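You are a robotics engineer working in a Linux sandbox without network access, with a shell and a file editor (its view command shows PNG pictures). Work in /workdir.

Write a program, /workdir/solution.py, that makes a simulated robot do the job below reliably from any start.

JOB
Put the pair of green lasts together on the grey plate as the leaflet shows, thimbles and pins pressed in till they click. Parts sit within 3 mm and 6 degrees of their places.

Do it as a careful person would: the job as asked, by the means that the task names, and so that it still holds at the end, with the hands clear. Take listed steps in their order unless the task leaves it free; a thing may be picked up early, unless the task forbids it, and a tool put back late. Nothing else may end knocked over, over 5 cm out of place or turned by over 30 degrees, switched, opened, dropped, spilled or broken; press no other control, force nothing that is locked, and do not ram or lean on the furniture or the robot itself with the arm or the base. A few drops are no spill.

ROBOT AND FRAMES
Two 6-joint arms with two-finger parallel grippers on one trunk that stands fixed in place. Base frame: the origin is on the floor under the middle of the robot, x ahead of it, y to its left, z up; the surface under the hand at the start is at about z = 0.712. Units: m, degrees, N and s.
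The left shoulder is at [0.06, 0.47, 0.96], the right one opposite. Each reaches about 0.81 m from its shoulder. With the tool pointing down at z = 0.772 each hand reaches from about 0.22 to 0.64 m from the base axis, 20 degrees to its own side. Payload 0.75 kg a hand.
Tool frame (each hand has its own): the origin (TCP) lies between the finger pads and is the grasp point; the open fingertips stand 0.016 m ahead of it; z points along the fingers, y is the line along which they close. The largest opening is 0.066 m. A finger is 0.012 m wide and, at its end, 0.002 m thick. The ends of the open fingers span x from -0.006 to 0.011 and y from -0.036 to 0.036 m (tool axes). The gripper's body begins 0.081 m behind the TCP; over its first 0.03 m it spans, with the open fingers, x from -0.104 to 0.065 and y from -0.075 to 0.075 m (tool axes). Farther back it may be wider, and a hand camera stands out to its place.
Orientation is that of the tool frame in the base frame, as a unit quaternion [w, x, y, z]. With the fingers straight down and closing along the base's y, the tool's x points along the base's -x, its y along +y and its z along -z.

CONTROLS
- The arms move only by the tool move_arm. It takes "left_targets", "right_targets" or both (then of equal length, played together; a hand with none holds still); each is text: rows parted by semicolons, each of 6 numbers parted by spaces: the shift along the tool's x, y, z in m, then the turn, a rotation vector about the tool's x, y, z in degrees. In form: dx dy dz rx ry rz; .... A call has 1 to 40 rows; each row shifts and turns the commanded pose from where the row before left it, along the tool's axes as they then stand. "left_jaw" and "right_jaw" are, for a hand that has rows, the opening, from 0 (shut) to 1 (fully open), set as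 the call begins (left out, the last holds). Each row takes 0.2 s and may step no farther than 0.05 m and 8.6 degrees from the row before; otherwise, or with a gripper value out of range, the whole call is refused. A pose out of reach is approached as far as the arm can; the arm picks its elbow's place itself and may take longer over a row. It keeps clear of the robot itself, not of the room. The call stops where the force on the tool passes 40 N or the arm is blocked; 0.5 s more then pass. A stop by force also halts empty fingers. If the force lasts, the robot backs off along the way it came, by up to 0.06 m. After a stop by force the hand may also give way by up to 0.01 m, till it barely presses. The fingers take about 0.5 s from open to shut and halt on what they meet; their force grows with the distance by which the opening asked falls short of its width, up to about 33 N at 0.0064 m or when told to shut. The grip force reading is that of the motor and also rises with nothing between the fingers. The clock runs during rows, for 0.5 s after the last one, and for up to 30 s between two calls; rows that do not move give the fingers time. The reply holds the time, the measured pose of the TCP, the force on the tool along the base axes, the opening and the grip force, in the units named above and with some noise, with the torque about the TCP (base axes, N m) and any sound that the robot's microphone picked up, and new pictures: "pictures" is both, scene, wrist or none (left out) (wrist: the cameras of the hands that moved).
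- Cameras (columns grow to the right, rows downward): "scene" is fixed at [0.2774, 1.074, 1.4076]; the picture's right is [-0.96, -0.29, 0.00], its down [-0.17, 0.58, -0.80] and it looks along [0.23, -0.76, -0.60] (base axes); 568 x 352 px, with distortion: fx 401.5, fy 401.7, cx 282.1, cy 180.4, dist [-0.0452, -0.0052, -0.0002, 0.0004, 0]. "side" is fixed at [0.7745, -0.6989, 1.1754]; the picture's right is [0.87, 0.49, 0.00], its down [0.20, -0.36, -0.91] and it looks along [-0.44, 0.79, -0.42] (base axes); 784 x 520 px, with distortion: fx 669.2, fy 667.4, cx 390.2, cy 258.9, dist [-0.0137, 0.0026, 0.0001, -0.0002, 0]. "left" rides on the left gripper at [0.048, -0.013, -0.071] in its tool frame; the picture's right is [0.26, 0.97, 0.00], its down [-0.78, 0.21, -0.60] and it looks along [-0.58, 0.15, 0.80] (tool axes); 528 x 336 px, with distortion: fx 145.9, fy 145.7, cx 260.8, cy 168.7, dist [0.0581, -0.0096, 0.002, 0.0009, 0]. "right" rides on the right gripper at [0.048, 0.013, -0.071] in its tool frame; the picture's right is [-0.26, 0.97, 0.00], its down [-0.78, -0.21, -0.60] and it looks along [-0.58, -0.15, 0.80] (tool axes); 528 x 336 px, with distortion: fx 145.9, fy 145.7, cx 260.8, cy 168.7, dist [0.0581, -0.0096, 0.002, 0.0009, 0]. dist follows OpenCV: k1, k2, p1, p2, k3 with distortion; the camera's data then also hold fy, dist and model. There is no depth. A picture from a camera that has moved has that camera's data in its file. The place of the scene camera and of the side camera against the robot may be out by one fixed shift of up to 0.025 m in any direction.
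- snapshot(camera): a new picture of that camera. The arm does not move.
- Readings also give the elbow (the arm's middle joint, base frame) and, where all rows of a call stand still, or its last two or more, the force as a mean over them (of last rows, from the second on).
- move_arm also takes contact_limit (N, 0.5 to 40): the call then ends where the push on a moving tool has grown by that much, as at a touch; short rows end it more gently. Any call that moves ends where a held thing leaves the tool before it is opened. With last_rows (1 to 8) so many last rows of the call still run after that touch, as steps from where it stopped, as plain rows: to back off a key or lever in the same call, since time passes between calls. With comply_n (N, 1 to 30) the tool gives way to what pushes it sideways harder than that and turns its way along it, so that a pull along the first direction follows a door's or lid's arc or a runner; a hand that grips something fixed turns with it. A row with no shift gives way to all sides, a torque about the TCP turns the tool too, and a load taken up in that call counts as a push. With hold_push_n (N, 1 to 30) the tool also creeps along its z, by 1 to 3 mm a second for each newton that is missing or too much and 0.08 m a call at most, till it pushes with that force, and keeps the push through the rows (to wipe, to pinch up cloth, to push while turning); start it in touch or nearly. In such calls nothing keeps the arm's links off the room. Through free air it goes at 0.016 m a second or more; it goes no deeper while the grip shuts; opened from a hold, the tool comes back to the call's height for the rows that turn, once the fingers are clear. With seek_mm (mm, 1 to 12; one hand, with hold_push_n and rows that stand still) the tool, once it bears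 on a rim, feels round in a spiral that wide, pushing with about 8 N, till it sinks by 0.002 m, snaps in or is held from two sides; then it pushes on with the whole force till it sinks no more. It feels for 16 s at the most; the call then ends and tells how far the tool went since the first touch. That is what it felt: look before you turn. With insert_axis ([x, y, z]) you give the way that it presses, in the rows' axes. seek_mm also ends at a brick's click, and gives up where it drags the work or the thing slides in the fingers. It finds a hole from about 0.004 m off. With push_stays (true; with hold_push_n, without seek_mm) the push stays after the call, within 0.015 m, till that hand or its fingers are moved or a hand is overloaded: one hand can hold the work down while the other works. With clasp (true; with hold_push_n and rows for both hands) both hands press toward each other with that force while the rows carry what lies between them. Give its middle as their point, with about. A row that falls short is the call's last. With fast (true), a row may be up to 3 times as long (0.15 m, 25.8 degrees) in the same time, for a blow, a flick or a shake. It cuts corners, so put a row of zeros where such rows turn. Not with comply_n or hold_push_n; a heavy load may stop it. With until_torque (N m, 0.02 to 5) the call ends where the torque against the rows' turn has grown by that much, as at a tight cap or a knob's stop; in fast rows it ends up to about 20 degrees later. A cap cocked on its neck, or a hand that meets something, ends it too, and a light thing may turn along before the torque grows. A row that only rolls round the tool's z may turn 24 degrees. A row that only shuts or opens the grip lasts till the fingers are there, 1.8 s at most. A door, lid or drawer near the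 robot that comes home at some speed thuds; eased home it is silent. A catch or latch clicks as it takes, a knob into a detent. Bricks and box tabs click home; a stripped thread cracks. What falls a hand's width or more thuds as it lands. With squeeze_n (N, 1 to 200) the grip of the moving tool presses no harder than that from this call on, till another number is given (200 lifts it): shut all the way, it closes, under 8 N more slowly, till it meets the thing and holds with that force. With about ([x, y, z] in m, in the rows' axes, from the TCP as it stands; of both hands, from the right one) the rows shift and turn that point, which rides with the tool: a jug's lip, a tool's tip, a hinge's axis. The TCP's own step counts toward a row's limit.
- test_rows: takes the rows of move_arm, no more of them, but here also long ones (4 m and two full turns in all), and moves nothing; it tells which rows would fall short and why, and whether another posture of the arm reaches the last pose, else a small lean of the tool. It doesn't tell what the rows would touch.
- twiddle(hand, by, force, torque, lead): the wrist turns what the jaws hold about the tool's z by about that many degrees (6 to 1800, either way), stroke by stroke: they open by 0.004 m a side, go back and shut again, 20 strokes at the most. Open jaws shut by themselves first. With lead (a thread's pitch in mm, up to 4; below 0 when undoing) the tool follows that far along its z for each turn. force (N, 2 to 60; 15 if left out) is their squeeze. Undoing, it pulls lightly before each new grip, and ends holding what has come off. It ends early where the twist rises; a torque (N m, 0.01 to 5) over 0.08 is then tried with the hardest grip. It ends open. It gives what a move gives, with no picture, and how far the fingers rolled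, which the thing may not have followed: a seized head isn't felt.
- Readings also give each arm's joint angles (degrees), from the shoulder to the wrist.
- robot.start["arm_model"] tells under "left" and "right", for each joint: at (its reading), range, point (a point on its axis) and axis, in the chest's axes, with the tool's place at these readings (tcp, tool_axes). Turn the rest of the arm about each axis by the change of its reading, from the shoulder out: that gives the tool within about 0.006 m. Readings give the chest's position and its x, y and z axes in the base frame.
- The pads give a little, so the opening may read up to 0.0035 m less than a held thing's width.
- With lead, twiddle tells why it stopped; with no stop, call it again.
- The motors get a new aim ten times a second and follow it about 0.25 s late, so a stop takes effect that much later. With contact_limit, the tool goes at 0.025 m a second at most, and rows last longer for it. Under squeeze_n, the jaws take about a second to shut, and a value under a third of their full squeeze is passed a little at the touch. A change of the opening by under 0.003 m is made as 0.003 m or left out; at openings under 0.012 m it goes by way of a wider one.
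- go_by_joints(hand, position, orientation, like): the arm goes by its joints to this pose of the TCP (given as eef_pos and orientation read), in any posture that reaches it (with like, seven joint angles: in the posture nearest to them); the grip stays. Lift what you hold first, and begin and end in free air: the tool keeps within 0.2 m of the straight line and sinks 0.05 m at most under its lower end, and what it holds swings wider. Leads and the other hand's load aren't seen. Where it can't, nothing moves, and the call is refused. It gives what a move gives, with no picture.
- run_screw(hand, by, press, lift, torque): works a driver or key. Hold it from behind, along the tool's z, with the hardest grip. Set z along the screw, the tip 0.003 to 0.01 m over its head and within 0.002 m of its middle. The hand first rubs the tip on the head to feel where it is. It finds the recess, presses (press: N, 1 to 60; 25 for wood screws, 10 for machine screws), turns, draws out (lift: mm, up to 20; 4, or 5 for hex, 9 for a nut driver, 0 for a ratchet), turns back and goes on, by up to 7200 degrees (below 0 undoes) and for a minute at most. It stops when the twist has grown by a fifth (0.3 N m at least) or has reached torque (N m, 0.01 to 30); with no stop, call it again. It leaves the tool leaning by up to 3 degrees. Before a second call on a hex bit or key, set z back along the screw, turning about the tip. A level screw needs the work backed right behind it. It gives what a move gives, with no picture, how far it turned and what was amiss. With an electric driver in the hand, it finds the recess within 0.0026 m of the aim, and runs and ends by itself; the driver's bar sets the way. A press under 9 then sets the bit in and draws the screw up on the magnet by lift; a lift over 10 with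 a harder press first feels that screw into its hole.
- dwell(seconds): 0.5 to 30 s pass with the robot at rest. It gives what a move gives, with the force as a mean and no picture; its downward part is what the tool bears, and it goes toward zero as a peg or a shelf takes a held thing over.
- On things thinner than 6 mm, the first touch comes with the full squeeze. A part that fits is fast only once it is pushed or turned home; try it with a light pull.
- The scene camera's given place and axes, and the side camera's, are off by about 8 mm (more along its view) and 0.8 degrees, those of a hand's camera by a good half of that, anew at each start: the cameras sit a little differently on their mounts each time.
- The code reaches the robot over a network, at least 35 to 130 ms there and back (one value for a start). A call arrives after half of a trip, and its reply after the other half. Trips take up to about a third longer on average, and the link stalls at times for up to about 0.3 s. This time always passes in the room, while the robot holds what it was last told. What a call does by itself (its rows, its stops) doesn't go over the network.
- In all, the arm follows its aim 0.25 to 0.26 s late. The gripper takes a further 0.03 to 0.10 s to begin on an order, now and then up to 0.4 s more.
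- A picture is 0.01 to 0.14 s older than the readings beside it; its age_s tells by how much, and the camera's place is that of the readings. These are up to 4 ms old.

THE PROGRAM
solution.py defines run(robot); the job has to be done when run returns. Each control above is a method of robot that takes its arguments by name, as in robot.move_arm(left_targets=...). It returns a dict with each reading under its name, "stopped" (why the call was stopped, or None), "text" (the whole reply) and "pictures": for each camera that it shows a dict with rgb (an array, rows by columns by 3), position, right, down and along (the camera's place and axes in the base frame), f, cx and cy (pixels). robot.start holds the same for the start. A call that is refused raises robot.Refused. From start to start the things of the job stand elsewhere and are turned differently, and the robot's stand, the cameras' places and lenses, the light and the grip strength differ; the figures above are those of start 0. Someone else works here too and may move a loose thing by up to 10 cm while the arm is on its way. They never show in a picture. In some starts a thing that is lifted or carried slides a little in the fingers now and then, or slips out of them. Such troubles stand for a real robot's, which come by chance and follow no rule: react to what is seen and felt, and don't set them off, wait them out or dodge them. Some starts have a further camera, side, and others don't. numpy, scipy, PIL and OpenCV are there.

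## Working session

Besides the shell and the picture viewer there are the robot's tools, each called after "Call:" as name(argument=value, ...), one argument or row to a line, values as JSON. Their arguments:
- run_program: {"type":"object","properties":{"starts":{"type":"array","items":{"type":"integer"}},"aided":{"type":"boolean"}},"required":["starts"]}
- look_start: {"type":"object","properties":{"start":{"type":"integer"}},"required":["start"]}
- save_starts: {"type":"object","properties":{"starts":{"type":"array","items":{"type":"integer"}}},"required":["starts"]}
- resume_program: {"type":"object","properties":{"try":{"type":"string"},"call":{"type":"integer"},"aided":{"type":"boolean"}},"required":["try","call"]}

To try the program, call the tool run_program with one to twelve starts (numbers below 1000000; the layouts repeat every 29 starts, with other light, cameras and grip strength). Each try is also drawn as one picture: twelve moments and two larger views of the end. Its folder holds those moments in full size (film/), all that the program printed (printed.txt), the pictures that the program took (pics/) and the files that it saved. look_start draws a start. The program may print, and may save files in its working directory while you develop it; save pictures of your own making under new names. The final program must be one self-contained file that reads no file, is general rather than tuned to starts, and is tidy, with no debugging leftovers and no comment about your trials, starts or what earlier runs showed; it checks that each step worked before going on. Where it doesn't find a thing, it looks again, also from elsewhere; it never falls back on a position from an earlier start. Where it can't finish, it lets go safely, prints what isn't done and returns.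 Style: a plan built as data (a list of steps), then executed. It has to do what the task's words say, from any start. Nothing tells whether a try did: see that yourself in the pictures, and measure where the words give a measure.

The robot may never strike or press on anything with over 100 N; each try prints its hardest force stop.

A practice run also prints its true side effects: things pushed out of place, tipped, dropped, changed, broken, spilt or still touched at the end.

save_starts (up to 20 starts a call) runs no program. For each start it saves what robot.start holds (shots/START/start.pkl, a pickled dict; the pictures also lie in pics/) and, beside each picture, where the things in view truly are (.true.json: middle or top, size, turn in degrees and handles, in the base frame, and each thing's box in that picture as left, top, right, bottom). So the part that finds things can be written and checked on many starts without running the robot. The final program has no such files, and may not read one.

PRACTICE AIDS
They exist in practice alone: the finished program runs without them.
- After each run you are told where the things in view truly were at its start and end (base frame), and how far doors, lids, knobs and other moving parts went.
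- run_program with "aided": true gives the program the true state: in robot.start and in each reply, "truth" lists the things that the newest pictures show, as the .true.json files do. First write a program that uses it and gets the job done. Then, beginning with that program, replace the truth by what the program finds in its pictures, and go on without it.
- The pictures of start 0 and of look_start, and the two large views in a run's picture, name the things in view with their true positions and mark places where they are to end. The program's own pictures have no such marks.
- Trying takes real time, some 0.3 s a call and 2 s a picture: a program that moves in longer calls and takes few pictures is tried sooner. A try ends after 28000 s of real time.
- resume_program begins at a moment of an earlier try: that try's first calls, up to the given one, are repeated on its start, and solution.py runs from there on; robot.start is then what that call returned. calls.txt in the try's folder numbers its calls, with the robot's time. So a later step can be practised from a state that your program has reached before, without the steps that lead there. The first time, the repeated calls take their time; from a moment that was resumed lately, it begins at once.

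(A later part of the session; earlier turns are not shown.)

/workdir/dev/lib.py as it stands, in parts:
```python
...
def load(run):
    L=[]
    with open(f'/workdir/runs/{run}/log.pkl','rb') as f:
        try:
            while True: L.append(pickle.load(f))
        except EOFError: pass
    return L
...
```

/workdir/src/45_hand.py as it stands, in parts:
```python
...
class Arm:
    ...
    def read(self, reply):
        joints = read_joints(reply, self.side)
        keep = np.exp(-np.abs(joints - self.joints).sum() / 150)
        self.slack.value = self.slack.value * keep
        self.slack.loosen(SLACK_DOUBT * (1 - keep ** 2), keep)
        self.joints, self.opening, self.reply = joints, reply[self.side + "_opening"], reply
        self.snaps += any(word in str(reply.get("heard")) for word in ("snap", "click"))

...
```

```bash
cd /workdir; cat src/70_plan.py src/80_work.py src/90_run.py
```

```text
# ---------------------------------------------------------------- seats and grasps

class Seat:
    """Where a part belongs, and how it goes in; all heights count from its final place, in mm.

    It first meets its seat with the point `tip` at the height `entry`, and is let go at the height `release`.
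    Till it is near its entry it keeps `aside` of its place.
    """

    def __init__(self, bases, local, tip=(0, 0, 0), entry=0.0, release=0.0, aside=(0, 0, 0)):
        self.bases, self.local, self.tip, self.aside = bases, local, np.array(tip) * MM, np.array(aside) * MM
        self.entry, self.release = entry * MM, release * MM

    def frame(self, bench):
        frames = [bench.things[name].frame for name in self.bases] or [np.eye(4)]
        if len(frames) == 2:
            left, right = (frame[:3, 3] for frame in frames)
            frames = [pose((left + right) / 2, about("z", heading(left - right)))]
        return frames[0] @ self.local

    def error(self, bench, thing):
        """The step from a thing to the nearest of the poses in which it sits."""
        steps = [step_to(thing.frame, self.frame(bench) @ spin) for spin in thing.kind.spins]
        step = min(steps, key=lambda step: np.linalg.norm(step[3:]))
        return step * [1, 1, 1, 1, 1, len(steps) <= 2]


SEATS = {"tie": Seat(["left thimble", "right thimble"], at(z=16), (0, 0, -22), entry=22)}
for hand, sense in SIGN.items():
    SEATS.update({
        f"{hand} heel plate": Seat(["plate"], at(-50.6, 43.3 * sense, POCKET_FLOOR), entry=2.2),
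        f"{hand} body": Seat(["plate"], at(0, 42 * sense, PLATE_TOP), (-25, 0, 0), entry=11),
        f"{hand} thimble": Seat([f"{hand} body"], at(BORE[0], BORE[1] * sense, CROWN - 13), (0, 0, -16), entry=29, release=20.5),
        f"{hand} block": Seat([f"{hand} body"], at(0.2, 0, STEP), (DOWEL[0], DOWEL[1] * sense, 0), entry=6.5, aside=(4, 0, 0)),
        f"{hand} pin": Seat([f"{hand} block"], at(PIN_HOLE[0], PIN_HOLE[1] * sense, CROWN - STEP), (0, 0, -44), entry=44, release=27)})


class Grasp:
    """A way to hold a part: where the fingertips are on it, how wide it is there, and how the tool stands, in mm and degrees.

    With a positive pitch the camera rises. The part may turn by `play` out of the plane of the jaws.
    """

    def __init__(self, point, width, yaw, pitch, roll=0, cost=0.0, play=0.7, depth=0.0, spare=14):
        rotation = about("z", yaw) @ DOWN @ about("y", pitch) @ about("x", roll)
        self.pad = FINGERTIP - UP * depth * MM
        self.tool = pose(np.array(point) * MM - rotation @ self.pad, rotation)
        self.width, self.cost, self.play = width * MM, cost, play
        self.opening = min(self.width + spare * MM, WIDEST)
        self.hand = hand_points(self.opening)


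def grasps(point, width, pitches, rolls, **more):
    """Grasps from both ends at all the leans given, the upright ones preferred."""
    return [Grasp(point, width, yaw, pitch, roll, abs(pitch) / 25 + abs(roll) / 6, **more)
            for yaw in (0, 180) for pitch in pitches for roll in rolls]


LEANS = (0, 10, -10, 20, -20, 30, -30)
GRASPS = {
    HEEL: grasps((-0.5, 0, 5.2), 25.1, LEANS, (0,), play=4)
    + [Grasp((-0.5, y, 5.2 + abs(pitch) / 25), 4.6, yaw, pitch, cost=0.8 + abs(pitch) / 25, play=8)
       for y in (-10.2, 10.2) for yaw in range(0, 360, 45) for pitch in (0, 15, -15, 30, -30, -42)],
    THIMBLE: [Grasp((0, 0, 0), 11.3, 0, pitch, cost=cost + (depth < 2) * 1.5, depth=depth, spare=11) for depth in (2.2, 0.8)
              for pitch, cost in ((55, 0), (62, 0.4), (70, 1.2), (47, 0.4), (-55, 1.5), (-65, 2), (80, 3), (90, 3), (-80, 3))],
    PIN: [Grasp((0, 0, 7), 12.3, 0, pitch, cost=abs(pitch + 10) / 25 + (pitch > 0), depth=3.5)
          for pitch in (0, -10, -20, -30, -40, -48, -55, 20, 35, 50)],
    TIE: grasps((0, 0, 7), 15.5, LEANS + (40, -40), (0, 6, -6), depth=3.5)}
for hand, sense in SIGN.items():
    GRASPS[BODY[hand]] = grasps((-10, 1.5 * sense, 15), 52, LEANS, (0, 6, -6, 12, -12), play=3, depth=2)
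    GRASPS[BLOCK[hand]] = grasps((-8, 1.2 * sense, 4.5), 45, LEANS + (15, -15, 25, -25), (0, 5, -5), play=4, spare=11)
PRESSES = {kind: [Grasp((0, 0, top), 0, 0, pitch, cost=abs(pitch) / 10, spare=opening) for pitch in LEANS]
           for kind, top, opening in ((THIMBLE, 16, 7), (PIN, 15, 0))}


def strain(side, tool, hand, terrain, rise=0.05):
    """How awkward a pose is for an arm; endless if it is out of reach or the hand would touch something."""
    joints = joints_for(side, tool, 4)
    if joints is None or joints_for(side, shifted(tool, UP * rise), 0) is None:
        return np.inf
    points, tips = carry(tool, hand), hand[:, 2] > -0.005
    if terrain.gaps(points[tips], terrain.near).min() < 0.5 * MM or terrain.gaps(points[~tips], terrain.close).min() < 1.5 * MM:
        return np.inf
    crowding = np.interp(terrain.gaps(points[~tips], terrain.wide).min(), [-0.04, -0.005, 0.012], [5, 1.5, 0])
    limits = np.array([(50 - joints[2]) / 15, (28 - joints[4]) / 12, (abs(joints[5]) - 150) / 20])
    return crowding + np.maximum(limits, 0).sum() + abs(joints[5]) / 600 + abs(joints[2] - 90) / 120


def best_spin(side, frame, kind, held, hand, terrain, rise=0.05):
    """The least strain in holding a thing at a pose, and the turn about its axis that gives it."""
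    return min(((strain(side, frame @ spin @ held, hand, terrain, rise), spin) for spin in kind.spins), key=lambda pair: pair[0])


def ways(bench, thing, frame, terrain, choices, rise=0.05):
    """The strain of each choice of arm and grasp that can hold a thing at a pose."""
    strains = {(side, grasp): best_spin(side, frame, thing.kind, grasp.tool, grasp.hand, terrain, rise)[0] for side, grasp in choices}
    return {choice: value for choice, value in strains.items() if value < np.inf}


def cheapest(starts, ends):
    both = [(starts[choice] + ends[choice] + choice[1].cost, choice) for choice in starts if choice in ends]
    return min(both, key=lambda pair: pair[0], default=(np.inf, None))


def free_spots(bench, thing, terrain):
    """Poses at which a thing can be set down on the bench between the other things."""
    kind, outside = thing.kind, terrain.outside(bench.cleared)
    (x0, y0), (x1, y1) = stretch(bench)
    for x, y, yaw in itertools.product(np.arange(x0, x1, 0.025), np.arange(y0, y1, 0.025), range(0, 360, 30)):
        frame = flat(x, y, yaw) @ kind.rest
        cells = tuple(terrain.cells(carry(frame, kind.mesh.points[::2])).T)
        if outside[cells].max() == 0 and terrain.wide[cells].max() < TABLE + MM:
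            yield frame


def choose(bench, thing, seat):
    """The arm, grasp and seat for a thing's next move: its own seat, or a spot on the way where it can be taken anew."""
    terrain, goal = bench.terrain(without=thing), seat.frame(bench)
    choices = list(itertools.product(SIGN, GRASPS[thing.kind]))
    starts = ways(bench, thing, thing.frame, terrain, choices)
    ends = ways(bench, thing, shifted(goal, UP * seat.release), terrain, choices, seat.entry - seat.release + 0.02)
    cost, choice = cheapest(starts, ends)
    if cost > 4 and thing.kind not in (PIN, TIE):
        halfway = (thing.frame[:2, 3] + 2 * goal[:2, 3]) / 3 - [0.05, 0]
        spots = sorted(free_spots(bench, thing, terrain), key=lambda spot: np.linalg.norm(spot[:2, 3] - halfway))
        for count, spot in enumerate(spots):
            there, first = cheapest(starts, ways(bench, thing, spot, terrain, starts))
            onward = cheapest(ways(bench, thing, spot, terrain, ends), ends)[0] if first else np.inf
            if 2 + there / 2 + onward < cost:
                cost, choice, seat = 2 + there / 2 + onward, first, Seat([], spot)
            if cost < 3.5 + count / 60:
                break
    if choice is None:
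        raise Setback(f"there is no way to move the {thing.name}")
    thing.cost = cost
    return bench.arms[choice[0]], choice[1], seat


# ---------------------------------------------------------------- picking and placing

# Where a part is tried when it does not go in where its seat is seen, in mm.
TRIALS = [(0, 0), (0, 0), (1.2, 0), (-1.2, 0), (0, 1.2), (0, -1.2)]


def sees(bench, arm, thing, leeway=None):
    fit = bench.look(arm, thing, leeway)[1].get(thing)
    return fit is not None and fit.sound


def about_pads(arm, mm, degrees):
    """The doubt of a held thing that may slide and turn about the place where the fingers touch it."""
    carried = lever(arm.held.pose.value[:3, 3] - arm.grasp.pad)
    return carried @ spread(mm, degrees) @ carried.T


def grips(arm):
    return max(arm.grasp.width - 7 * MM, 1.2 * MM) < arm.opening < arm.grasp.width + 4 * MM


def watch(bench, arm):
    """Makes sure that the held thing is still in the fingers, and learns how it may have slid."""
    play = arm.grasp.play + 1
    seen = any(sees(bench, arm, arm.held, about_pads(arm, [3 * k, 0.5, 3 * k], [play, 8 * k, play])) for k in (1, 2.5))
    require(grips(arm), f"the {arm.held.name} has left the fingers")
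    return seen


def pick(bench, arm, thing, grasp):
    """Takes a thing in a grasp and lifts it clear."""
    spin = best_spin(arm.side, thing.frame, thing.kind, grasp.tool, grasp.hand, bench.terrain(without=thing))[1]

    def goal(height):
        return shifted(thing.frame @ spin @ grasp.tool, UP * height)

    bench.travel(arm, goal(0.02), grasp.opening, descend=False)
    for height in (0.03, 5 * MM):
        require(sees(bench, arm, thing, loose_doubt(3, 6)), f"the {thing.name} is not where it was")
        arm.approach(goal(height), grasp.pad)
    require(sees(bench, arm, thing, loose_doubt(3, 6)), f"the {thing.name} is not between the fingers")
    arm.settle(goal(0), grasp.pad, 0.9 * MM, 0.8 * MM, 6)
    note("at grasp", arm, thing, arm.miss(goal(0), grasp.pad))
    arm.grasp, thing.origin = grasp, thing.frame
    arm.grip(min(grasp.width + 3 * MM, grasp.opening))
    arm.grip(0)
    require(grips(arm), f"the fingers have missed the {thing.name}")
    thing.pose.loosen(spread([1.5, 1.5, 0.3], [1, 1, 4]))
    thing.attach(arm)
    thing.pose.observe(inverse(spin @ grasp.tool), about_pads(arm, [20, 35 * grasp.width + 0.1, 20], [grasp.play, 30, grasp.play]))
    sees(bench, arm, thing)
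    note("in hand", arm, thing, step_to(inverse(spin @ grasp.tool), thing.pose.value))
    if thing.kind in (PIN, TIE):
        require(arm.glide(shifted(arm.tool, UP * 0.02), grasp.pad, 0.03, 30, 4 * MM) < 5 * MM, f"the {thing.name} is stuck")
    arm.rise(0.02)
    watch(bench, arm)
    note("lifted", arm, thing, step_to(inverse(spin @ grasp.tool), thing.pose.value))


def place(bench, arm, seat):
    """Brings the held thing into a seat and lets it go."""
    thing, depth = arm.held, seat.entry - seat.release
    spin = best_spin(arm.side, shifted(seat.frame(bench), UP * seat.release), thing.kind, inverse(thing.pose.value),
                     arm.grasp.hand, bench.terrain(), depth + 0.02)[1]

    def goal(height, aside=np.zeros(3)):
        return shifted(seat.frame(bench) @ pose(aside) @ spin @ inverse(thing.pose.value), UP * height)

    def tip():
        return carry(thing.pose.value, seat.tip)

    bench.travel(arm, goal(seat.entry + 0.012, seat.aside), descend=False)
    for height in (0.012, 4 * MM):
        watch(bench, arm)
        arm.approach(goal(seat.entry + height, seat.aside), tip())
    for trial in TRIALS:
        aside = np.r_[trial, 0] * MM
        for _ in range(3):
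            seen = watch(bench, arm)
            miss = arm.miss(goal(seat.entry + 2.5 * MM, aside), tip())
            note(f"hover {seen}", arm, thing, miss)
            arm.settle(goal(seat.entry + 2.5 * MM, aside), tip(), 0.7 * MM, 1.5 * MM, 6)
            if np.hypot(*miss[:2]) < 2 * MM:
                break
        short = arm.glide(goal(seat.release - 0.5 * MM, aside), tip(), depth - 2 * MM)
        note(f"down, short {short / MM:.1f}", arm, thing, arm.miss(goal(seat.release), tip()))
        if short < max(3.5 * MM, depth - 5 * MM) or not seat.bases:
            return let_go(arm)
        arm.rise(short + 3.5 * MM - depth)
    raise Setback(f"the {thing.name} does not go in")


def let_go(arm):
    opening = min(arm.grasp.width + 8 * MM, arm.grasp.opening)
    arm.held.detach()
    arm.grip(opening)
    arm.rise(0.03)


def measure(bench, arm, thing, seat, ways):
    """Looks at a thing that was just let go, and returns how far it is from its seat, in mm and degrees."""
    fall = min(seat.error(bench, thing)[2], 0)
    thing.pose.loosen(spread([1, 1, 1 - fall / MM / 2], MM / thing.kind.radius / DEG))
    thing.pose.value = shifted(thing.frame, UP * fall * 0.7)
    seen = sees(bench, arm, thing, spread(3, 6))
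    for yaw, lean, aside in ways if seen else CLOSE_VIEWS:
        tool = bench.viewpoint(arm, thing.middle, 0.1 + thing.kind.radius, heading(thing.middle - shoulder(arm.side)) + yaw, lean, aside)
        if tool is not None:
            bench.travel(arm, tool, WIDEST)
            seen = sees(bench, arm, thing, spread(3, 6))
    note(f"measured {seen}", arm, thing, seat.error(bench, thing))
    require(seen, f"the {thing.name} is not seen in its place")
    return misfit(bench, thing, seat)


def misfit(bench, thing, seat):
    """How far a thing is off its seat: sideways and upward in mm, tilted and turned in degrees."""
    error = seat.error(bench, thing)
    return np.array([np.hypot(*error[:2]) / MM, -error[2] / MM, np.hypot(*error[3:5]) / DEG, abs(error[5]) / DEG])


def trust_seat(bench, thing, seat):
    """Takes in that a thing stands level on its seat."""
    thing.pose.loosen(spread([0, 0, 0.5], [0.5, 0.5, 0]))
    thing.pose.observe(nudged(thing.frame, seat.error(bench, thing)), spread([3, 3, 0.1], [0.1, 0.1, 3]))


def recover(bench):
    """After a setback, puts back whatever is in the hand and takes the arm to its resting pose."""
    arm = bench.active
    if arm is None:
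        return
    thing = arm.held
    if thing and grips(arm):
        entry = SEATS[thing.name].entry if thing.kind in (PIN, TIE) else 0
        try:
            arm.rise(0.015)
            place(bench, arm, Seat([], thing.origin, SEATS[thing.name].tip / MM, entry / MM))
        except Setback as setback:
            print(setback)
    if arm.held:
        thing.detach()
    arm.grip(np.clip(arm.opening + 8 * MM, 0.02, WIDEST))
    bench.park(arm)


# ---------------------------------------------------------------- the steps of the job

def fit(bench, thing, attempt):
    """Moves a part to its seat, or to a spot from which it can be taken there. Tells whether it now sits."""
    seat = SEATS[thing.name]
    if not thing.measured:
        locate(bench, thing)
    thing.measured = False
    arm, grasp, target = choose(bench, thing, seat)
    note(f"== {thing.name} cost {thing.cost:.1f} {'seat' if target is seat else 'relay'}", arm, thing)
    pick(bench, arm, thing, grasp)
    place(bench, arm, target)
    if target is not seat:
        return False
    loose = thing.kind in PRESSES
    off = measure(bench, arm, thing, seat, CLOSE_VIEWS[:2 * (not loose)])
    limits = [3.5, 45, 12, 180] if loose else [2.3, 1.5, 2.4, 4] if attempt < 3 else [3, 2.5, 5, 6]
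    thing.seated = bool((off < limits).all())
    thing.measured = not thing.seated
    if thing.seated and not loose:
        trust_seat(bench, thing, seat)
    return thing.seated


def press(bench, thing, attempt):
    """Pushes a thimble or a pin home with the fingertips. Tells whether it has clicked."""
    seat, terrain = SEATS[thing.name], bench.terrain(without=thing)
    if not thing.seated and not fit(bench, thing, attempt):
        return False
    strains = ways(bench, thing, seat.frame(bench), terrain, list(itertools.product(SIGN, PRESSES[thing.kind])), 0.04)
    require(strains, f"no hand can press the {thing.name}")
    side, touch = min(strains, key=lambda choice: strains[choice] + choice[1].cost)
    arm, spin = bench.arms[side], best_spin(side, seat.frame(bench), thing.kind, touch.tool, touch.hand, terrain, 0.04)[1]

    def goal(height):
        return shifted(seat.frame(bench) @ spin @ touch.tool, UP * height - seat.error(bench, thing)[:3] * [1, 1, 0])

    def proud():
        return max(-seat.error(bench, thing)[2], 0)

    bench.travel(arm, goal(proud() + 0.015), touch.opening)
    seen = sees(bench, arm, thing, spread([2, 2, 6], 4))
    arm.approach(goal(proud() + 4 * MM), FINGERTIP)
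    thing.seated = sees(bench, arm, thing) or seen
    require(thing.seated, f"the {thing.name} is not in its hole")
    arm.settle(goal(proud() + 3 * MM), FINGERTIP, 0.7 * MM, 1.5 * MM, 5)
    snaps = arm.snaps
    note("press", arm, thing, arm.miss(goal(0), FINGERTIP))
    with contextlib.suppress(Setback):
        arm.glide(goal(-6 * MM), FINGERTIP, 0.06, 36, 3 * MM)
    note(f"pressed {arm.snaps - snaps}", arm, thing, arm.miss(goal(0), FINGERTIP))
    left = -arm.miss(goal(0), FINGERTIP)[2]
    arm.rise(0.025)
    thing.pose.loosen(spread([0.5, 0.5, 1], 1))
    thing.pose.value = shifted(thing.frame, UP * (np.clip(left, 0, proud()) - proud()))
    clicked = arm.snaps > snaps
    if clicked:
        trust_seat(bench, thing, seat)
    return clicked or attempt >= 2 and measure(bench, arm, thing, seat, CLOSE_VIEWS)[1] < 1.5


# ---------------------------------------------------------------- the job

PLAN = [
    (fit, "left heel plate"), (fit, "right heel plate"),
    (fit, "left body"), (fit, "right body"),
    (fit, "left thimble"), (press, "left thimble"), (fit, "right thimble"), (press, "right thimble"),
    (fit, "left block"), (fit, "right block"),
    (fit, "left pin"), (press, "left pin"), (fit, "right pin"), (press, "right pin"),
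    (fit, "tie")]
ATTEMPTS = 9


def carry_out(bench, action, name):
    """Repeats a step till it is done, recovering from setbacks; tells whether it was."""
    for attempt in range(ATTEMPTS):
        try:
            if action(bench, bench.things[name], attempt):
                return True
        except Setback as setback:
            print(f"{action.__name__} {name}: {setback}")
            say(f"!!!! {setback}")
            recover(bench)
    return False


def work(bench, steps):
    while steps and carry_out(bench, *steps[0]):
        save(bench, str(len(PLAN) - len(steps) + 1))
        steps.pop(0)
    recover(bench)
    for action, name in steps:
        print(f"Not done: {action.__name__} the {name}")
```

```bash
cd /workdir; cat dev/note.py dev/m1.py dev/rec.py dev/mk.py dev/lib.py dev/show.py
```

```text
TRUE = {'heel plate': 'heel plate', 'body': 'last body', 'thimble': 'steel thimble', 'block': 'instep block', 'pin': 'brass pin', 'tie': 'pair tie', 'plate': 'pairing plate', 'rack': 'pin rack', 'rest': 'tie rest'}
def truth_of(robot, thing):
    key = next(v for k, v in TRUE.items() if thing.name.endswith(k))
    T = [t for t in (robot.truth or []) if t['name'].endswith(key) and 'centre' in t]
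    return min(T, key=lambda t: np.linalg.norm(t['centre'] - thing.middle)) if T else None
NOTES = open('notes.txt', 'w')
def say(s, loud=False):
    NOTES.write(s + '\n'); NOTES.flush()
    if loud: print(s, flush=True)
def note(what, arm, thing, step=None):
    r = arm.reply; s = f"{arm.robot.n:4d} {what:14s} {arm.side[0]} op {arm.opening/MM:.1f} F {np.round(r[arm.side+'_ft_force']).astype(int)}"
    if step is not None: s += ' d ' + ' '.join(f'{v:.1f}' for v in step[:3]/MM) + ' | ' + ' '.join(f'{v:.1f}' for v in step[3:]/DEG)
    t = truth_of(arm.robot, thing)
    if t: s += f"  T {np.round(np.array(t['centre'])/MM).astype(int)} y{t['yaw']:.0f} t{t['tilt']} est {np.round(thing.middle/MM,1)} y{heading(thing.frame[:,0]):.0f} t{angle(thing.frame[:3,2],UP):.0f}"
    if r.get('heard'): s += ' ' + str(r['heard']).upper()
    say(s)
def save(bench, name):
    arms = bench.arms.values(); robot = next(iter(arms)).robot
    state = dict(n=robot.n, doubt=bench.belief.doubt, values=[e.value for e in bench.belief.estimates], cleared=bench.cleared, active=bench.active and bench.active.side,
                 arms={a.side: dict(joints=a.joints, aim=a.aim, push=a.push, extra_lag=a.extra_lag, tints=a.tints, opening=a.opening, reply={k: v for k, v in a.reply.items() if k != 'pictures'}) for a in arms},
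                 things={n: dict(slot=t.pose.slot.start // 6, known=t.known, checked=t.checked, seated=t.seated) for n, t in bench.things.items()},
                 start={k: v for k, v in robot.start.items()})
    pickle.dump(state, open(f'state_{name}.pkl', 'wb'))
    say(f'saved {name} {robot.n}')
def restore(robot, state):
    robot.start = state['start']; bench = Bench(robot); bench.belief.doubt = state['doubt'].copy(); bench.cleared = state['cleared']
    for e, v in zip(bench.belief.estimates, state['values']): e.value = v
    bench.active = bench.arms.get(state['active'])
    for side, d in state['arms'].items(): bench.arms[side].__dict__.update(d)
    for n, d in state['things'].items():
        t = bench.things[n]; t.pose = bench.belief.estimates[d['slot']]; t.known, t.checked, t.seated = d['known'], d['checked'], d['seated']
    robot.n = state['n']
    return bench
FITS = open('fits.pkl', 'wb'); _best_fit, _sight, NOW = best_fit, Bench.sight, []
def best_fit(view, mesh, guess, doubt, others=(), hints=()):
    fit = _best_fit(view, mesh, guess, doubt, others, hints)
    if NOW:
        b, arm, thing = NOW[-1]; tint = np.mean(arm.tints or [np.ones(3)], 0)
        pickle.dump(dict(n=arm.robot.n, side=arm.side, name=thing.name, held=bool(thing.holder), guess=guess, doubt=doubt, camera=view.camera, tool=arm.tool, opening=arm.opening, balance=tint.mean() / tint,
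                         frames={k: t.frame for k, t in b.things.items() if t.known}, frame=fit.frame, after=fit.doubt, worth=fit.worth, surprise=fit.surprise, count=fit.count, sound=fit.sound), FITS); FITS.flush()
    return fit
def sight(self, view, arm, thing, *a, **k):
    NOW.append((self, arm, thing))
    try: return _sight(self, view, arm, thing, *a, **k)
    finally: NOW.pop()
Bench.sight = sight
def run(robot):
    robot = Recorder(robot)
    try:
        if 'STATE' in globals(): b = restore(robot, STATE); steps = PLAN[STATE['step']:]
        else: b = Bench(robot); survey(b); save(b, '0'); steps = PLAN[:]
        work(b, steps[:globals().get('LIMIT')])
    except Exception:
        say(traceback.format_exc(), True)
import pickle, time, os, traceback, sys
np.set_printoptions(precision=2, suppress=True, linewidth=200)
class Recorder:
    def __init__(s, robot):
        s.robot, s.start, s.Refused, s.log = robot, robot.start, robot.Refused, []
        s.f = open('log.pkl', 'wb'); pickle.dump(('start', {}, robot.start), s.f); s.n = 0; s.truth = robot.start.get('truth')
    def __getattr__(s, name):
        if name.startswith('__'): raise AttributeError(name)
        def call(**kw):
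            r = getattr(s.robot, name)(**kw); s.n += 1; r['n'] = s.n
            pickle.dump((name, kw, r), s.f); s.f.flush(); s.truth = r.get('truth') or s.truth
            if r.get('heard') or r.get('stopped'): say(f"{s.n:4d} ** heard {r.get('heard')} stopped {r.get('stopped')}")
            return r
        return call
# mk.py RUN STATE : writes dev/state.py
import sys,pickle,base64,zlib
run,name=sys.argv[1:3]; st=pickle.load(open(f'/workdir/runs/{run}/state_{name}.pkl','rb'))
if 'start' not in st: st['start']=pickle.load(open(f'/workdir/runs/{run}/log.pkl','rb'))[2]
st['step']=int(sys.argv[3] if len(sys.argv)>3 else name); st['start']=dict(st['start']); st['start']['pictures']={k:{a:b for a,b in p.items() if a!='rgb'} for k,p in st['start']['pictures'].items()}
open('/workdir/dev/state.py','w').write('import base64,zlib\nSTATE=pickle.loads(zlib.decompress(base64.b64decode(%r)))\n'%base64.b64encode(zlib.compress(pickle.dumps(st))))
print('call',st['n'])
import glob,sys,pickle,os,json,time,copy,itertools
for f in sorted(glob.glob('/workdir/src/[1-9]*.py')): exec(compile(open(f).read(),f,'exec'))
sys.path.insert(0,'/workdir/dev')
import data as D, base as B
from data import sheet, plot
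np.set_printoptions(precision=2,suppress=True,linewidth=200)
def draw(view,lines,sc=2,box=None,gamma=1):
    im=cv2.resize((255*(np.clip(view.rgb,0,255)/255)**gamma).astype(np.uint8),None,fx=sc,fy=sc,interpolation=cv2.INTER_CUBIC)
    for l in lines:
        px=l.line.pixels if hasattr(l,'line') else l.pixels; w=getattr(l,'trust',np.ones(len(px)))
        for u,t in zip(px,w if len(w)==len(px) else np.zeros(len(px))): cv2.circle(im,tuple(((u+.5)*sc-.5).round().astype(int).tolist()),1 if sc>1.5 else 0,(255,0,255) if t>.5 else (0,160,255),-1)
    if box is not None:
        x0,y0,x1,y1=[int(b*sc) for b in box]; im=im[max(y0,0):y1,max(x0,0):x1]
    return im
def gn(V,x,prior,state,idx,sigs,h=1e-5,verbose=True,wt=1.):
    """state(x,v)->(mesh,frame): frame in the world of v['view'].camera"""
    x=np.array(x,float); n=len(x)
    for sig in sigs:
        r0,Jp=prior(x); data=[]
        for v in V:
            mesh,T=state(x,v); view=v['view']; l=Outline(view,mesh,T,v.get('others',())); v['line']=l
            if 'keep' in v:
                m=v['keep'](carry(inverse(T),l.points))
                for a in('edges','share','points','cues','pixels','flow','across','rates'): setattr(l,a,getattr(l,a)[m])
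            if len(l.cues)<6: v['rms']=v['w']=0; continue
            pos,st=l.peaks(view,np.ceil(2.5*sig+1)); I=np.array(idx(v)); J=[]
            for i in I:
                y=x.copy(); y[i]+=h; m2,T2=state(y,v); a,b=m2.points[l.edges[:,0]],m2.points[l.edges[:,1]]
                J.append(((carry(T2,a+(b-a)*l.share)-l.points)*l.rates[:,:3]).sum(1)/h)
            data.append((v,I,np.stack(J,1),pos,st))
        dx=np.zeros(n)
        for it in range(4):
            H=Jp.T@Jp; b=-Jp.T@r0
            for v,I,J,pos,st in data:
                mu,w=match(pos,st,J@dx[I],sig); ww=wt*w/sig**2
                H[np.ix_(I,I)]+=J.T@(J*ww[:,None]); b[I]+=J.T@(ww*mu)
                e=mu-J@dx[I]; v['rms']=np.sqrt(np.sum(w*e**2)/(w.sum()+1e-9)); v['w']=w.mean(); v['line'].trust=w
            dx=np.linalg.solve(H,b)
        x+=dx
    if verbose: print('rms',round(np.mean([v['rms'] for v in V]),3),'w',round(np.mean([v['w'] for v in V]),3),flush=True)
    return x,np.sqrt(np.diag(np.linalg.inv(H)))
def capprior(x0,sg,reg=None):
    if reg is None: return lambda x:((x-x0)/sg,np.diag(1/sg))
    return lambda x:(np.r_[(x-x0)/sg,reg@x],np.r_[np.diag(1/sg),reg])
def things(s):
    T={}
    for f in glob.glob(f'/workdir/shots/{s%29}/pics/*.true.json'):
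        for t in json.load(open(f))['things']:
            if 'centre' in t: T[t['name'],tuple(t['centre'])]=t
    return list(T.values())
def load(run):
    L=[]
    with open(f'/workdir/runs/{run}/log.pkl','rb') as f:
        try:
            while True: L.append(pickle.load(f))
        except EOFError: pass
    return L
class End(BaseException): pass
class Replay:
    class Refused(Exception): pass
    def __init__(s,run): s.L=load(run); s.start=s.L[0][2]; s.n=0; s.truth=s.start.get('truth')
    def __getattr__(s,name):
        if name.startswith('__'): raise AttributeError(name)
        def call(**kw):
            pic=bool(kw.get('pictures'))
            if s.n+1>=len(s.L): raise End()
            if not pic and s.L[s.n+1][1].get('pictures'): return s.L[s.n][2]
            s.n+=1
            while pic and not s.L[s.n][1].get('pictures'):
                s.n+=1
                if s.n>=len(s.L): raise End()
            s.truth=s.L[s.n][2].get('truth') or s.truth
            return s.L[s.n][2]
        return call
KINDS={n:t.kind for n,t in [(n,type('T',(),{'kind':k})) for n,k in {**{'plate':PLATE,'rack':RACK,'tie':TIE,'rest':REST},**{f'{s} {n}':k for s in SIGN for n,k in (('body',BODY[s]),('block',BLOCK[s]),('heel plate',HEEL),('thimble',THIMBLE),('pin',PIN))}}.items()]}
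def fits(run):
    F=[]
    with open(f'/workdir/runs/{run}/fits.pkl','rb') as f:
        try:
            while True: F.append(pickle.load(f))
        except EOFError: pass
    return F
def replies(run): return {r.get('n',i):r for i,(_,_,r) in enumerate(load(run))}
def view_of(R,f):
    v=View(R[f['n']]['pictures'][f['side']],f['camera'],f['balance']); mask_fingers(v,f['tool'],f['opening']); v.greenery=[carry(T,KINDS[k].mesh.points)[KINDS[k].mesh.triangles] for k,T in f['frames'].items() if k!=f['name'] and KINDS[k] in GREEN]; return v
def screens_of(f): return [carry(T,KINDS[k].mesh.points)[KINDS[k].mesh.triangles] for k,T in f['frames'].items() if k!=f['name']]
def crop(R,f,frame=None,size=420,gamma=0.7,bare=False,half=None):
    v=view_of(R,f); k=KINDS[f['name']]; T=f['frame'] if frame is None else frame
    px=v.pixels(carry(T,k.mesh.points)); c=(px.min(0)+px.max(0))/2; h=half or max(np.ptp(px,axis=0).max()/2*1.35,22); sc=size/2/h
    M=np.array([[sc,0,size/2-sc*c[0]],[0,sc,size/2-sc*c[1]]])
    im=cv2.warpAffine((255*(np.clip(v.rgb,0,255)/255)**gamma).astype(np.uint8),M,(size,size),flags=cv2.INTER_CUBIC)
    if not bare:
        l=Outline(v,k.mesh,T,screens_of(f))
        if len(l.cues):
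            pl,st=l.peaks(v,3); _,w=match(pl,st,np.zeros(len(pl)),0.7)
            for u,t in zip(l.pixels,w): cv2.circle(im,tuple((M@np.r_[u,1]).round().astype(int).tolist()),2 if sc>3 else 1,(255,0,255) if t>.5 else (0,160,255),-1)
    cv2.putText(im,f"{f['n']} {f['name']} w{f['worth']:.2f} s{f['surprise']:.0f}",(4,14),0,0.45,(255,255,0),1)
    return im
def grid(ims,cols,path='/workdir/tmp/g.png'):
    ims=list(ims); ims+=[ims[0]*0]*(-len(ims)%cols)
    cv2.imwrite(path,np.vstack([np.hstack(ims[i:i+cols]) for i in range(0,len(ims),cols)])[...,::-1])
# show.py RUN NAME N0 N1 [bare]
exec(open('/workdir/dev/lib.py').read())
run,name,a,b=sys.argv[1:5]; R=replies(run); F={}
for f in fits(run):
    if name in f['name'] and int(a)<=f['n']<=int(b): F.setdefault((f['n'],f['name']),[]).append(f)
F=[v[2] if len(v)>2 else v[0] for v in F.values()]
if len(F)>12: F=[F[i] for i in np.linspace(0,len(F)-1,12).astype(int)]
grid([crop(R,f,size=380,bare='bare' in sys.argv) for f in F],4)
```

```bash
cd /workdir; for s in 60 62; do echo == $s; grep -n "" runs/017_start$s/notes.txt | sed -n '/== left block/,$p' | cut -d: -f2- | cut -c1-190 | head -40; done
```

```text
== 60
 515 == left block cost 0.9 seat l op 65.8 F [1 0 2]  T [347 371 727] y10 t0 est [350.4 368.2 727.4] y9 t1
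 530 at grasp       l op 55.9 F [-5  2  2] d -0.6 0.9 0.9 | 0.1 -0.1 0.1  T [347 371 727] y10 t0 est [349.9 367.9 727.4] y9 t1
 533 in hand        l op 43.3 F [-3  2  6] d 0.3 -0.2 -1.1 | -0.2 -0.1 -0.1  T [348 370 727] y10 t0 est [350.  366.5 727.5] y9 t1
!!!! the left block has left the fingers
 544 == left block cost 0.9 seat l op 65.9 F [ 1 -1  3]  T [349 370 727] y9 t0 est [351.5 365.9 727.4] y9 t1
 552 at grasp       l op 55.9 F [ 2 -1  2] d -0.5 0.6 -0.3 | -0.2 0.3 0.3  T [349 370 727] y9 t0 est [351.5 366.1 727.4] y8 t1
 555 in hand        l op 42.6 F [ 2 -2  7] d 0.2 -0.1 -0.1 | 0.1 0.5 -0.5  T [349 369 727] y9 t0 est [351.5 365.6 727.4] y8 t1
 557 ** heard None stopped stopped in row 1 (left hand): the held thing left the tool; the commanded pose is now the measured one
!!!! the left arm was stopped: stopped in row 1 (left hand): the held thing left the tool; the commanded pose is now the measured one
 575 == left block cost 0.9 seat l op 65.7 F [ 1 -1  3]  T [349 365 727] y11 t0 est [351.7 361.6 727.3] y10 t0
 586 at grasp       l op 55.7 F [ 3 -1  3] d -0.6 -0.4 0.4 | -0.2 0.3 -0.0  T [349 365 727] y11 t0 est [351.2 361.7 727.3] y10 t0
 589 in hand        l op 42.8 F [ 2 -1  6] d 0.7 -0.1 -0.5 | 0.3 0.6 0.1  T [349 366 727] y10 t0 est [351.3 362.2 727.3] y10 t1
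 591 ** heard None stopped stopped in row 1 (left hand): the held thing left the tool; the commanded pose is now the measured one
!!!! the left arm was stopped: stopped in row 1 (left hand): the held thing left the tool; the commanded pose is now the measured one
 609 == left block cost 0.9 seat l op 65.9 F [-2  0  2]  T [347 368 727] y9 t0 est [349.3 364.6 727.3] y9 t0
 622 at grasp       l op 56.0 F [ 2  0 -5] d 1.7 0.1 -0.2 | -0.2 -0.4 0.1  T [347 368 727] y9 t0 est [349.3 364.6 727.3] y8 t0
 625 in hand        l op 41.7 F [ 2 -1  1] d -1.4 -0.1 1.0 | 0.4 0.0 0.0  T [347 368 727] y9 t0 est [349.3 364.4 727.3] y8 t1
!!!! the left block has left the fingers
 645 == left block cost 0.9 seat l op 65.7 F [1 1 3]  T [347 366 727] y9 t0 est [349.3 362.4 727.3] y8 t0
 654 at grasp       l op 55.6 F [-3  0 -4] d -0.7 -0.0 0.1 | -0.1 0.2 0.6  T [347 366 727] y9 t0 est [348.8 362.3 727.3] y8 t0
 657 in hand        l op 40.7 F [ 0 -1  0] d 1.9 -0.0 2.1 | 0.2 1.0 -0.4  T [348 366 727] y9 t0 est [349.9 361.9 727.3] y8 t1
 658 ** heard None stopped stopped in row 2 (left hand): the force on the tool passed its limit at 40 N (the readings are from after the stop); the commanded pose is now the measured one
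!!!! the left arm was stopped: stopped in row 2 (left hand): the force on the tool passed its limit at 40 N (the readings are from after the stop); the commanded pose is now the measured one
 666 == left block cost 0.9 seat l op 65.9 F [1 0 2]  T [349 364 727] y8 t0 est [351.5 360.6 731. ] y7 t1
 676 at grasp       l op 56.0 F [-4  2  3] d 0.2 -0.9 0.8 | -0.3 -0.1 -0.1  T [349 364 727] y8 t0 est [350.4 360.6 730.6] y8 t1
 679 in hand        l op 41.4 F [-6  3  5] d -0.3 -0.4 0.2 | -0.2 0.1 0.2  T [350 365 727] y8 t0 est [351.1 360.8 730.1] y8 t1
 680 ** heard None stopped stopped in row 5 (left hand): the held thing left the tool; the commanded pose is now the measured one
!!!! the left arm was stopped: stopped in row 5 (left hand): the held thing left the tool; the commanded pose is now the measured one
 698 == left block cost 0.9 seat l op 65.8 F [ 1 -1  3]  T [343 358 727] y11 t0 est [345.9 354.2 727.3] y10 t0
 709 at grasp       l op 55.9 F [0 1 3] d 0.5 -0.3 -0.6 | 0.0 -0.1 0.1  T [343 358 727] y11 t0 est [345.1 354.2 727.4] y10 t0
 712 in hand        l op 42.7 F [ 0  0 12] d -1.1 -0.1 -0.5 | 0.3 0.2 -0.1  T [343 358 727] y11 t0 est [345.4 354.9 727.4] y10 t1
 714 lifted         l op 40.5 F [ 4 -1 -6] d -0.1 0.1 3.3 | 0.4 6.2 -0.6  T [343 358 742] y11 t6 est [345.3 354.  742.7] y10 t6
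 721 hover True     l op 40.5 F [ 2 -1  2] d -3.1 -0.9 0.2 | -0.3 0.1 -0.6  T [466 162 780] y-2 t0 est [465.1 156.5 781.1] y-3 t0
 723 hover True     l op 40.5 F [ 6 -4 -4] d 0.6 -0.2 0.8 | -0.2 0.2 -0.3  T [463 161 780] y-3 t0 est [461.9 155.7 780.5] y-3 t0
 725 down, short 8.1 l op 33.5 F [ 0 -2 15] d -1.5 0.3 -7.6 | 0.2 0.1 0.1  T [464 160 771] y-3 t0 est [464.1 155.3 779.8] y-4 t1
 727 ** heard None stopped stopped in row 1 (left hand): the held thing left the tool; the commanded pose is now the measured one
!!!! the left arm was stopped: stopped in row 1 (left hand): the held thing left the tool; the commanded pose is now the measured one
!!!! the left block is not in sight
!!!! the left block is not in sight
== 62
 376 == left block cost 1.0 seat l op 66.0 F [-5  3  1]  T [295 276 727] y18 t0 est [289.  276.6 726.6] y18 t1
 383 at grasp       l op 56.0 F [-4  2  3] d -0.3 0.4 -0.5 | 0.1 0.0 0.1  T [295 276 727] y18 t0 est [288.6 276.6 726.7] y18 t1
 386 in hand        l op 42.8 F [-4  4  8] d 1.8 -0.1 0.2 | -0.4 0.2 -0.1  T [295 275 727] y18 t0 est [288.9 275.1 726.9] y18 t0
 387 ** heard None stopped stopped in row 5 (left hand): the held thing left the tool; the commanded pose is now the measured one
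!!!! the left arm was stopped: stopped in row 5 (left hand): the held thing left the tool; the commanded pose is now the measured one
 404 == left block cost 1.0 seat l op 65.8 F [-4  3  1]  T [283 267 727] y9 t0 est [277.3 267.4 727.3] y10 t0
 413 at grasp       l op 55.8 F [0 0 2] d 0.3 0.2 -0.2 | -0.3 -0.2 -0.3  T [283 267 727] y9 t0 est [277.1 267.4 727.3] y8 t0
 416 in hand        l op 43.5 F [1 0 9] d -0.7 0.8 0.4 | -1.0 -0.5 1.2  T [283 266 727] y9 t0 est [277.7 267.1 727. ] y7 t1
 417 ** heard None stopped stopped in row 5 (left hand): the held thing left the tool; the commanded pose is now the measured one
!!!! the left arm was stopped: stopped in row 5 (left hand): the held thing left the tool; the commanded pose is now the measured one
 434 == left block cost 1.4 seat l op 65.7 F [-3  4  2]  T [248 251 727] y-32 t0 est [242.5 252.8 727.4] y-32 t0
 449 at grasp       l op 55.7 F [ 1 -2  2] d 0.3 -0.0 0.3 | 0.1 0.0 -0.1  T [248 251 727] y-32 t0 est [242.2 253.4 727.4] y-32 t0
 452 in hand        l op 43.5 F [ 0 -1  2] d -0.9 -0.1 -1.2 | -0.3 -0.1 0.4  T [247 253 728] y-32 t0 est [241.9 254.4 727.6] y-32 t0
 454 lifted         l op 43.5 F [ 4 -5 -5] d -0.9 -0.1 -1.2 | -0.3 -0.1 0.4  T [248 252 747] y-32 t0 est [242.5 253.9 747.2] y-32 t1
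 460 hover True     l op 43.5 F [-4  4  2] d -3.7 -1.1 -0.1 | -0.9 -0.1 0.4  T [368  63 781] y0 t0 est [362.6  64.1 781.1] y0 t0
 462 hover True     l op 43.5 F [ 8 -9 -4] d 0.1 -0.2 0.8 | -0.7 0.0 0.4  T [364  63 779] y0 t1 est [358.6  63.5 780.1] y0 t1
 469 down, short 1.3 l op 43.5 F [ 4 -5 16] d 0.2 -0.4 -0.8 | -0.0 -0.4 -0.2  T [364  63 772] y1 t1 est [358.5  63.8 772.6] y1 t1
 477 measured True  l op 66.0 F [-5  7 -1] d 0.1 -0.4 -1.2 | -0.9 0.7 -0.1  T [364  63 771] y1 t0 est [358.4  63.8 773.2] y1 t1
saved 9 477
 483 == right block cost 0.5 seat r op 66.0 F [-7 -1  1]  T [ 424 -380  727] y-14 t0 est [ 419.3 -377.6  727.9] y-15 t0
 499 at grasp       r op 56.0 F [1 0 3] d 0.1 0.5 -0.7 | 0.0 0.1 -0.1  T [ 424 -380  727] y-14 t0 est [ 419.  -378.3  727.9] y-14 t0
 502 in hand        r op 42.1 F [-3  0  4] d -0.3 0.1 0.1 | 0.3 -0.2 0.0  T [ 423 -381  727] y-14 t0 est [ 418.1 -379.1  728. ] y-14 t0
 503 ** heard None stopped stopped in row 5 (right hand): the held thing left the tool; the commanded pose is now the measured one
!!!! the right arm was stopped: stopped in row 5 (right hand): the held thing left the tool; the commanded pose is now the measured one
 520 == right block cost 0.6 seat r op 65.7 F [-4 -1  1]  T [ 409 -377  727] y-19 t0 est [ 404.5 -375.3  727.3] y-19 t0
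 529 at grasp       r op 55.7 F [ 5  1 -4] d -0.6 -0.1 0.6 | -0.1 0.1 0.1  T [ 409 -377  727] y-19 t0 est [ 404.3 -375.8  727.4] y-19 t0
 532 in hand        r op 43.0 F [4 2 0] d 0.4 -0.0 -1.0 | 0.1 0.1 0.3  T [ 409 -377  728] y-19 t0 est [ 403.6 -375.3  727.7] y-19 t0
 534 lifted         r op 43.0 F [ 4  1 -5] d 0.4 0.0 -1.0 | 0.1 0.1 0.3  T [ 408 -377  747] y-19 t0 est [ 403.5 -375.3  746.8] y-19 t0
 540 hover True     r op 43.0 F [1 0 2] d -4.2 1.4 2.4 | 0.3 0.0 0.3  T [366 -25 779] y-1 t0 est [360.5 -25.3 778.9] y-1 t0
!!!! the right block has left the fingers
 549 ** heard None stopped stopped in row 5 (right hand): the held thing left the tool; the commanded pose is now the measured one
Traceback (most recent call last):
  File "solution.py", line 1690, in carry_out
    if action(bench, bench.things[name], attempt):
       ~~~~~~^^^^^^^^^^^^^^^^^^^^^^^^^^^^^^^^^^^^
  File "solution.py", line 1624, in fit
    place(bench, arm, target)
    ~~~~~^^^^^^^^^^^^^^^^^^^^
  File "solution.py", line 1545, in place
    seen = watch(bench, arm)
```

```bash
cd /workdir; ls runs/017_start60 runs/017_start60/film | head -50; cat runs/017_start60/printed.txt | head -30; ls -la --time-style=full-iso runs/017_start*/notes.txt
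```

```text
runs/017_start60:
calls.txt
film
film.png
fits.pkl
log.pkl
notes.txt
pics
printed.txt
solution.py
state_0.pkl
state_1.pkl
state_2.pkl
state_3.pkl
state_4.pkl
state_5.pkl
state_6.pkl
state_7.pkl
state_8.pkl

runs/017_start60/film:
00_0s.png
01_47s.png
02_115s.png
03_166s.png
04_270s.png
05_377s.png
06_601s.png
07_844s.png
08_1053s.png
09_1241s.png
10_1531s.png
11_1720s.png
fit left block: the left block has left the fingers
fit left block: the left arm was stopped: stopped in row 1 (left hand): the held thing left the tool; the commanded pose is now the measured one
fit left block: the left arm was stopped: stopped in row 1 (left hand): the held thing left the tool; the commanded pose is now the measured one
fit left block: the left block has left the fingers
fit left block: the left arm was stopped: stopped in row 2 (left hand): the force on the tool passed its limit at 40 N (the readings are from after the stop); the commanded pose is now the measured one
fit left block: the left arm was stopped: stopped in row 5 (left hand): the held thing left the tool; the commanded pose is now the measured one
fit left block: the left arm was stopped: stopped in row 1 (left hand): the held thing left the tool; the commanded pose is now the measured one
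fit left block: the left block is not in sight
fit left block: the left block is not in sight
Not done: fit the left block
Not done: fit the right block
Not done: fit the left pin
Not done: press the left pin
Not done: fit the right pin
Not done: press the right pin
Not done: fit the tie
-rw-r--r-- 1 agent agent  6605 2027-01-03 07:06:01.877546412 +0000 runs/017_start58/notes.txt
-rw-r--r-- 1 agent agent 11631 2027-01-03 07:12:38.641563147 +0000 runs/017_start60/notes.txt
-rw-r--r-- 1 agent agent 11962 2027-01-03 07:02:58.502872283 +0000 runs/017_start62/notes.txt
-rw-r--r-- 1 agent agent 12074 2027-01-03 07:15:33.537570524 +0000 runs/017_start63/notes.txt
-rw-r--r-- 1 agent agent 13423 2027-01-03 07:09:59.057757057 +0000 runs/017_start64/notes.txt
-rw-r--r-- 1 agent agent 16464 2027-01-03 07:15:54.726797122 +0000 runs/017_start66/notes.txt
-rw-r--r-- 1 agent agent 13583 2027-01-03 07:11:21.109618336 +0000 runs/017_start67/notes.txt
-rw-r--r-- 1 agent agent 10753 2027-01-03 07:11:33.437560397 +0000 runs/017_start68/notes.txt
-rw-r--r-- 1 agent agent  7724 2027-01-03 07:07:07.925549198 +0000 runs/017_start69/notes.txt
-rw-r--r-- 1 agent agent 13933 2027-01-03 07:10:52.609558675 +0000 runs/017_start70/notes.txt
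-rw-r--r-- 1 agent agent 14863 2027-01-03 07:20:32.737583143 +0000 runs/017_start72/notes.txt
-rw-r--r-- 1 agent agent 16856 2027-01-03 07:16:13.618303774 +0000 runs/017_start73/notes.txt
```

```bash
cd /workdir; cat > tmp/calls.py <<'E'
# calls.py RUN a b : per-call opening, grip force, z, force
exec(open('/workdir/dev/lib.py').read())
run=sys.argv[1]; L=load(run)
for a,b in zip(sys.argv[2::2],sys.argv[3::2]):
  for name,kw,r in L[1:]:
    if int(a)<=r['n']<=int(b):
        s='left' if 'left_targets' in kw or kw.get('hand')=='left' else 'right'
        print(r['n'],s[0],f"t {r['time']:.1f} rows {kw.get(s+'_targets','').count(';')+1} jaw {kw.get(s+'_jaw',np.nan)*66:.1f} op {r[s+'_opening']*1e3:.1f} g {r[s+'_grip_force']:.1f}",np.round(np.array(r[s+'_eef_pos'])*1e3,1),np.round(r[s+'_ft_force']).astype(int),'P' if kw.get('pictures') else '',r.get('heard') or '',(r.get('stopped') or '')[:50])
  print()
E
python3 tmp/calls.py 017_start60 530 536 552 557 654 658 709 727
```

```text
530 l t 1094.2 rows 2 jaw nan op 55.9 g 0.0 [335.9 370.4 731.1] [-5  2  2]   
531 l t 1095.5 rows 3 jaw 48.0 op 47.7 g 0.1 [335.9 370.4 731. ] [-3  1  2]   
532 l t 1096.9 rows 3 jaw 0.0 op 43.3 g 31.0 [335.8 370.2 731. ] [-4  2  5]   
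533 l t 1097.6 rows 1 jaw nan op 43.3 g 31.0 [335.8 370.2 731. ] [-3  2  6] P  
534 l t 1099.2 rows 5 jaw nan op 24.9 g 30.5 [338.4 370.1 754.1] [ 3 -1 -2]   
535 l t 1100.0 rows 1 jaw nan op 24.9 g 31.2 [338.4 370.1 754.1] [ 3  0 -1] P  
536 l t 1100.9 rows 1 jaw nan op 24.9 g 31.0 [338.4 370.1 754.1] [ 4 -1 -1] P  

552 l t 1135.9 rows 2 jaw nan op 55.9 g 0.1 [337.5 369.  732.4] [ 2 -1  2]   
553 l t 1137.2 rows 3 jaw 48.0 op 47.9 g 0.0 [337.1 369.2 732.1] [ 1 -1  1]   
554 l t 1138.6 rows 3 jaw 0.0 op 42.6 g 31.3 [337.1 369.3 732.2] [ 3 -2  7]   
555 l t 1139.3 rows 1 jaw nan op 42.6 g 30.8 [337.1 369.3 732.2] [ 2 -2  7] P  
556 l t 1141.0 rows 5 jaw nan op 12.6 g 0.1 [341.8 369.4 758.9] [ 2 -1 -2]   
557 l t 1141.3 rows 1 jaw nan op 0.0 g 23.7 [341.3 369.3 758.8] [2 0 0] P  stopped in row 1 (left hand): the held thing left 

654 l t 1361.7 rows 2 jaw nan op 55.6 g 0.0 [335.1 365.9 732. ] [-3  0 -4]   
655 l t 1362.9 rows 3 jaw 48.0 op 47.6 g 0.1 [335.9 366.6 732.8] [-1  0 -4]   
656 l t 1364.2 rows 3 jaw 0.0 op 40.7 g 30.3 [337.1 366.  734.4] [0 0 0]   
657 l t 1365.0 rows 1 jaw nan op 40.7 g 30.1 [337.1 366.  734.4] [ 0 -1  0] P  
658 l t 1365.9 rows 4 jaw nan op 37.2 g 30.0 [339.3 365.1 737.9] [0 0 9]   stopped in row 2 (left hand): the force on the too

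709 l t 1477.4 rows 1 jaw nan op 55.9 g 0.1 [330.6 357.8 732.9] [0 1 3]   
710 l t 1478.7 rows 3 jaw 48.0 op 47.7 g 0.0 [330.  358.2 731.9] [-2  1  2]   
711 l t 1480.1 rows 3 jaw 0.0 op 42.7 g 31.0 [330.2 358.2 731.9] [ 0  1 10]   
712 l t 1480.8 rows 1 jaw nan op 42.7 g 30.9 [330.2 358.2 731.9] [ 0  0 12] P  
713 l t 1483.0 rows 5 jaw nan op 40.5 g 30.6 [329.6 356.8 751.8] [ 4 -1 -6]   
714 l t 1483.7 rows 1 jaw nan op 40.5 g 31.0 [329.6 356.8 751.8] [ 4 -1 -6] P  
715 l t 1490.3 rows 28 jaw nan op 40.5 g 30.9 [450.9 163.9 833.4] [-5  5  0]   
716 l t 1491.1 rows 1 jaw nan op 40.5 g 30.3 [450.9 163.9 833.4] [-4  2  0] P  
717 l t 1493.0 rows 2 jaw nan op 40.5 g 30.4 [452.7 164.2 833.4] [ 8 -6 -3]   
718 l t 1495.0 rows 7 jaw nan op 40.5 g 30.9 [453.2 165.2 796.5] [ 0 -1  2]   
719 l t 1495.7 rows 1 jaw nan op 40.5 g 31.1 [453.2 165.2 796.5] [ 1 -1  2] P  
720 l t 1497.1 rows 1 jaw nan op 40.5 g 30.4 [451.7 165.6 788.5] [ 1 -2  3]   
721 l t 1497.9 rows 1 jaw nan op 40.5 g 30.1 [451.6 165.7 788.3] [ 2 -1  2] P  
722 l t 1499.4 rows 2 jaw nan op 40.5 g 30.9 [448.2 165.  787.6] [ 7 -5 -3]   
723 l t 1500.2 rows 1 jaw nan op 40.5 g 29.8 [448.2 165.  787.6] [ 6 -4 -4] P  
724 l t 1502.2 rows 2 jaw nan op 33.5 g 30.9 [450.2 164.5 787. ] [-7  6  6]   
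725 l t 1503.0 rows 1 jaw nan op 33.5 g 30.8 [450.4 164.6 786.9] [ 0 -2 15]   
726 l t 1504.0 rows 2 jaw nan op 3.8 g 0.0 [456.2 162.9 804.6] [ 2 -1 -2]   
727 l t 1504.9 rows 1 jaw nan op 0.0 g 23.3 [455.9 161.9 804.6] [1 0 0] P  stopped in row 1 (left hand): the held thing left 
```

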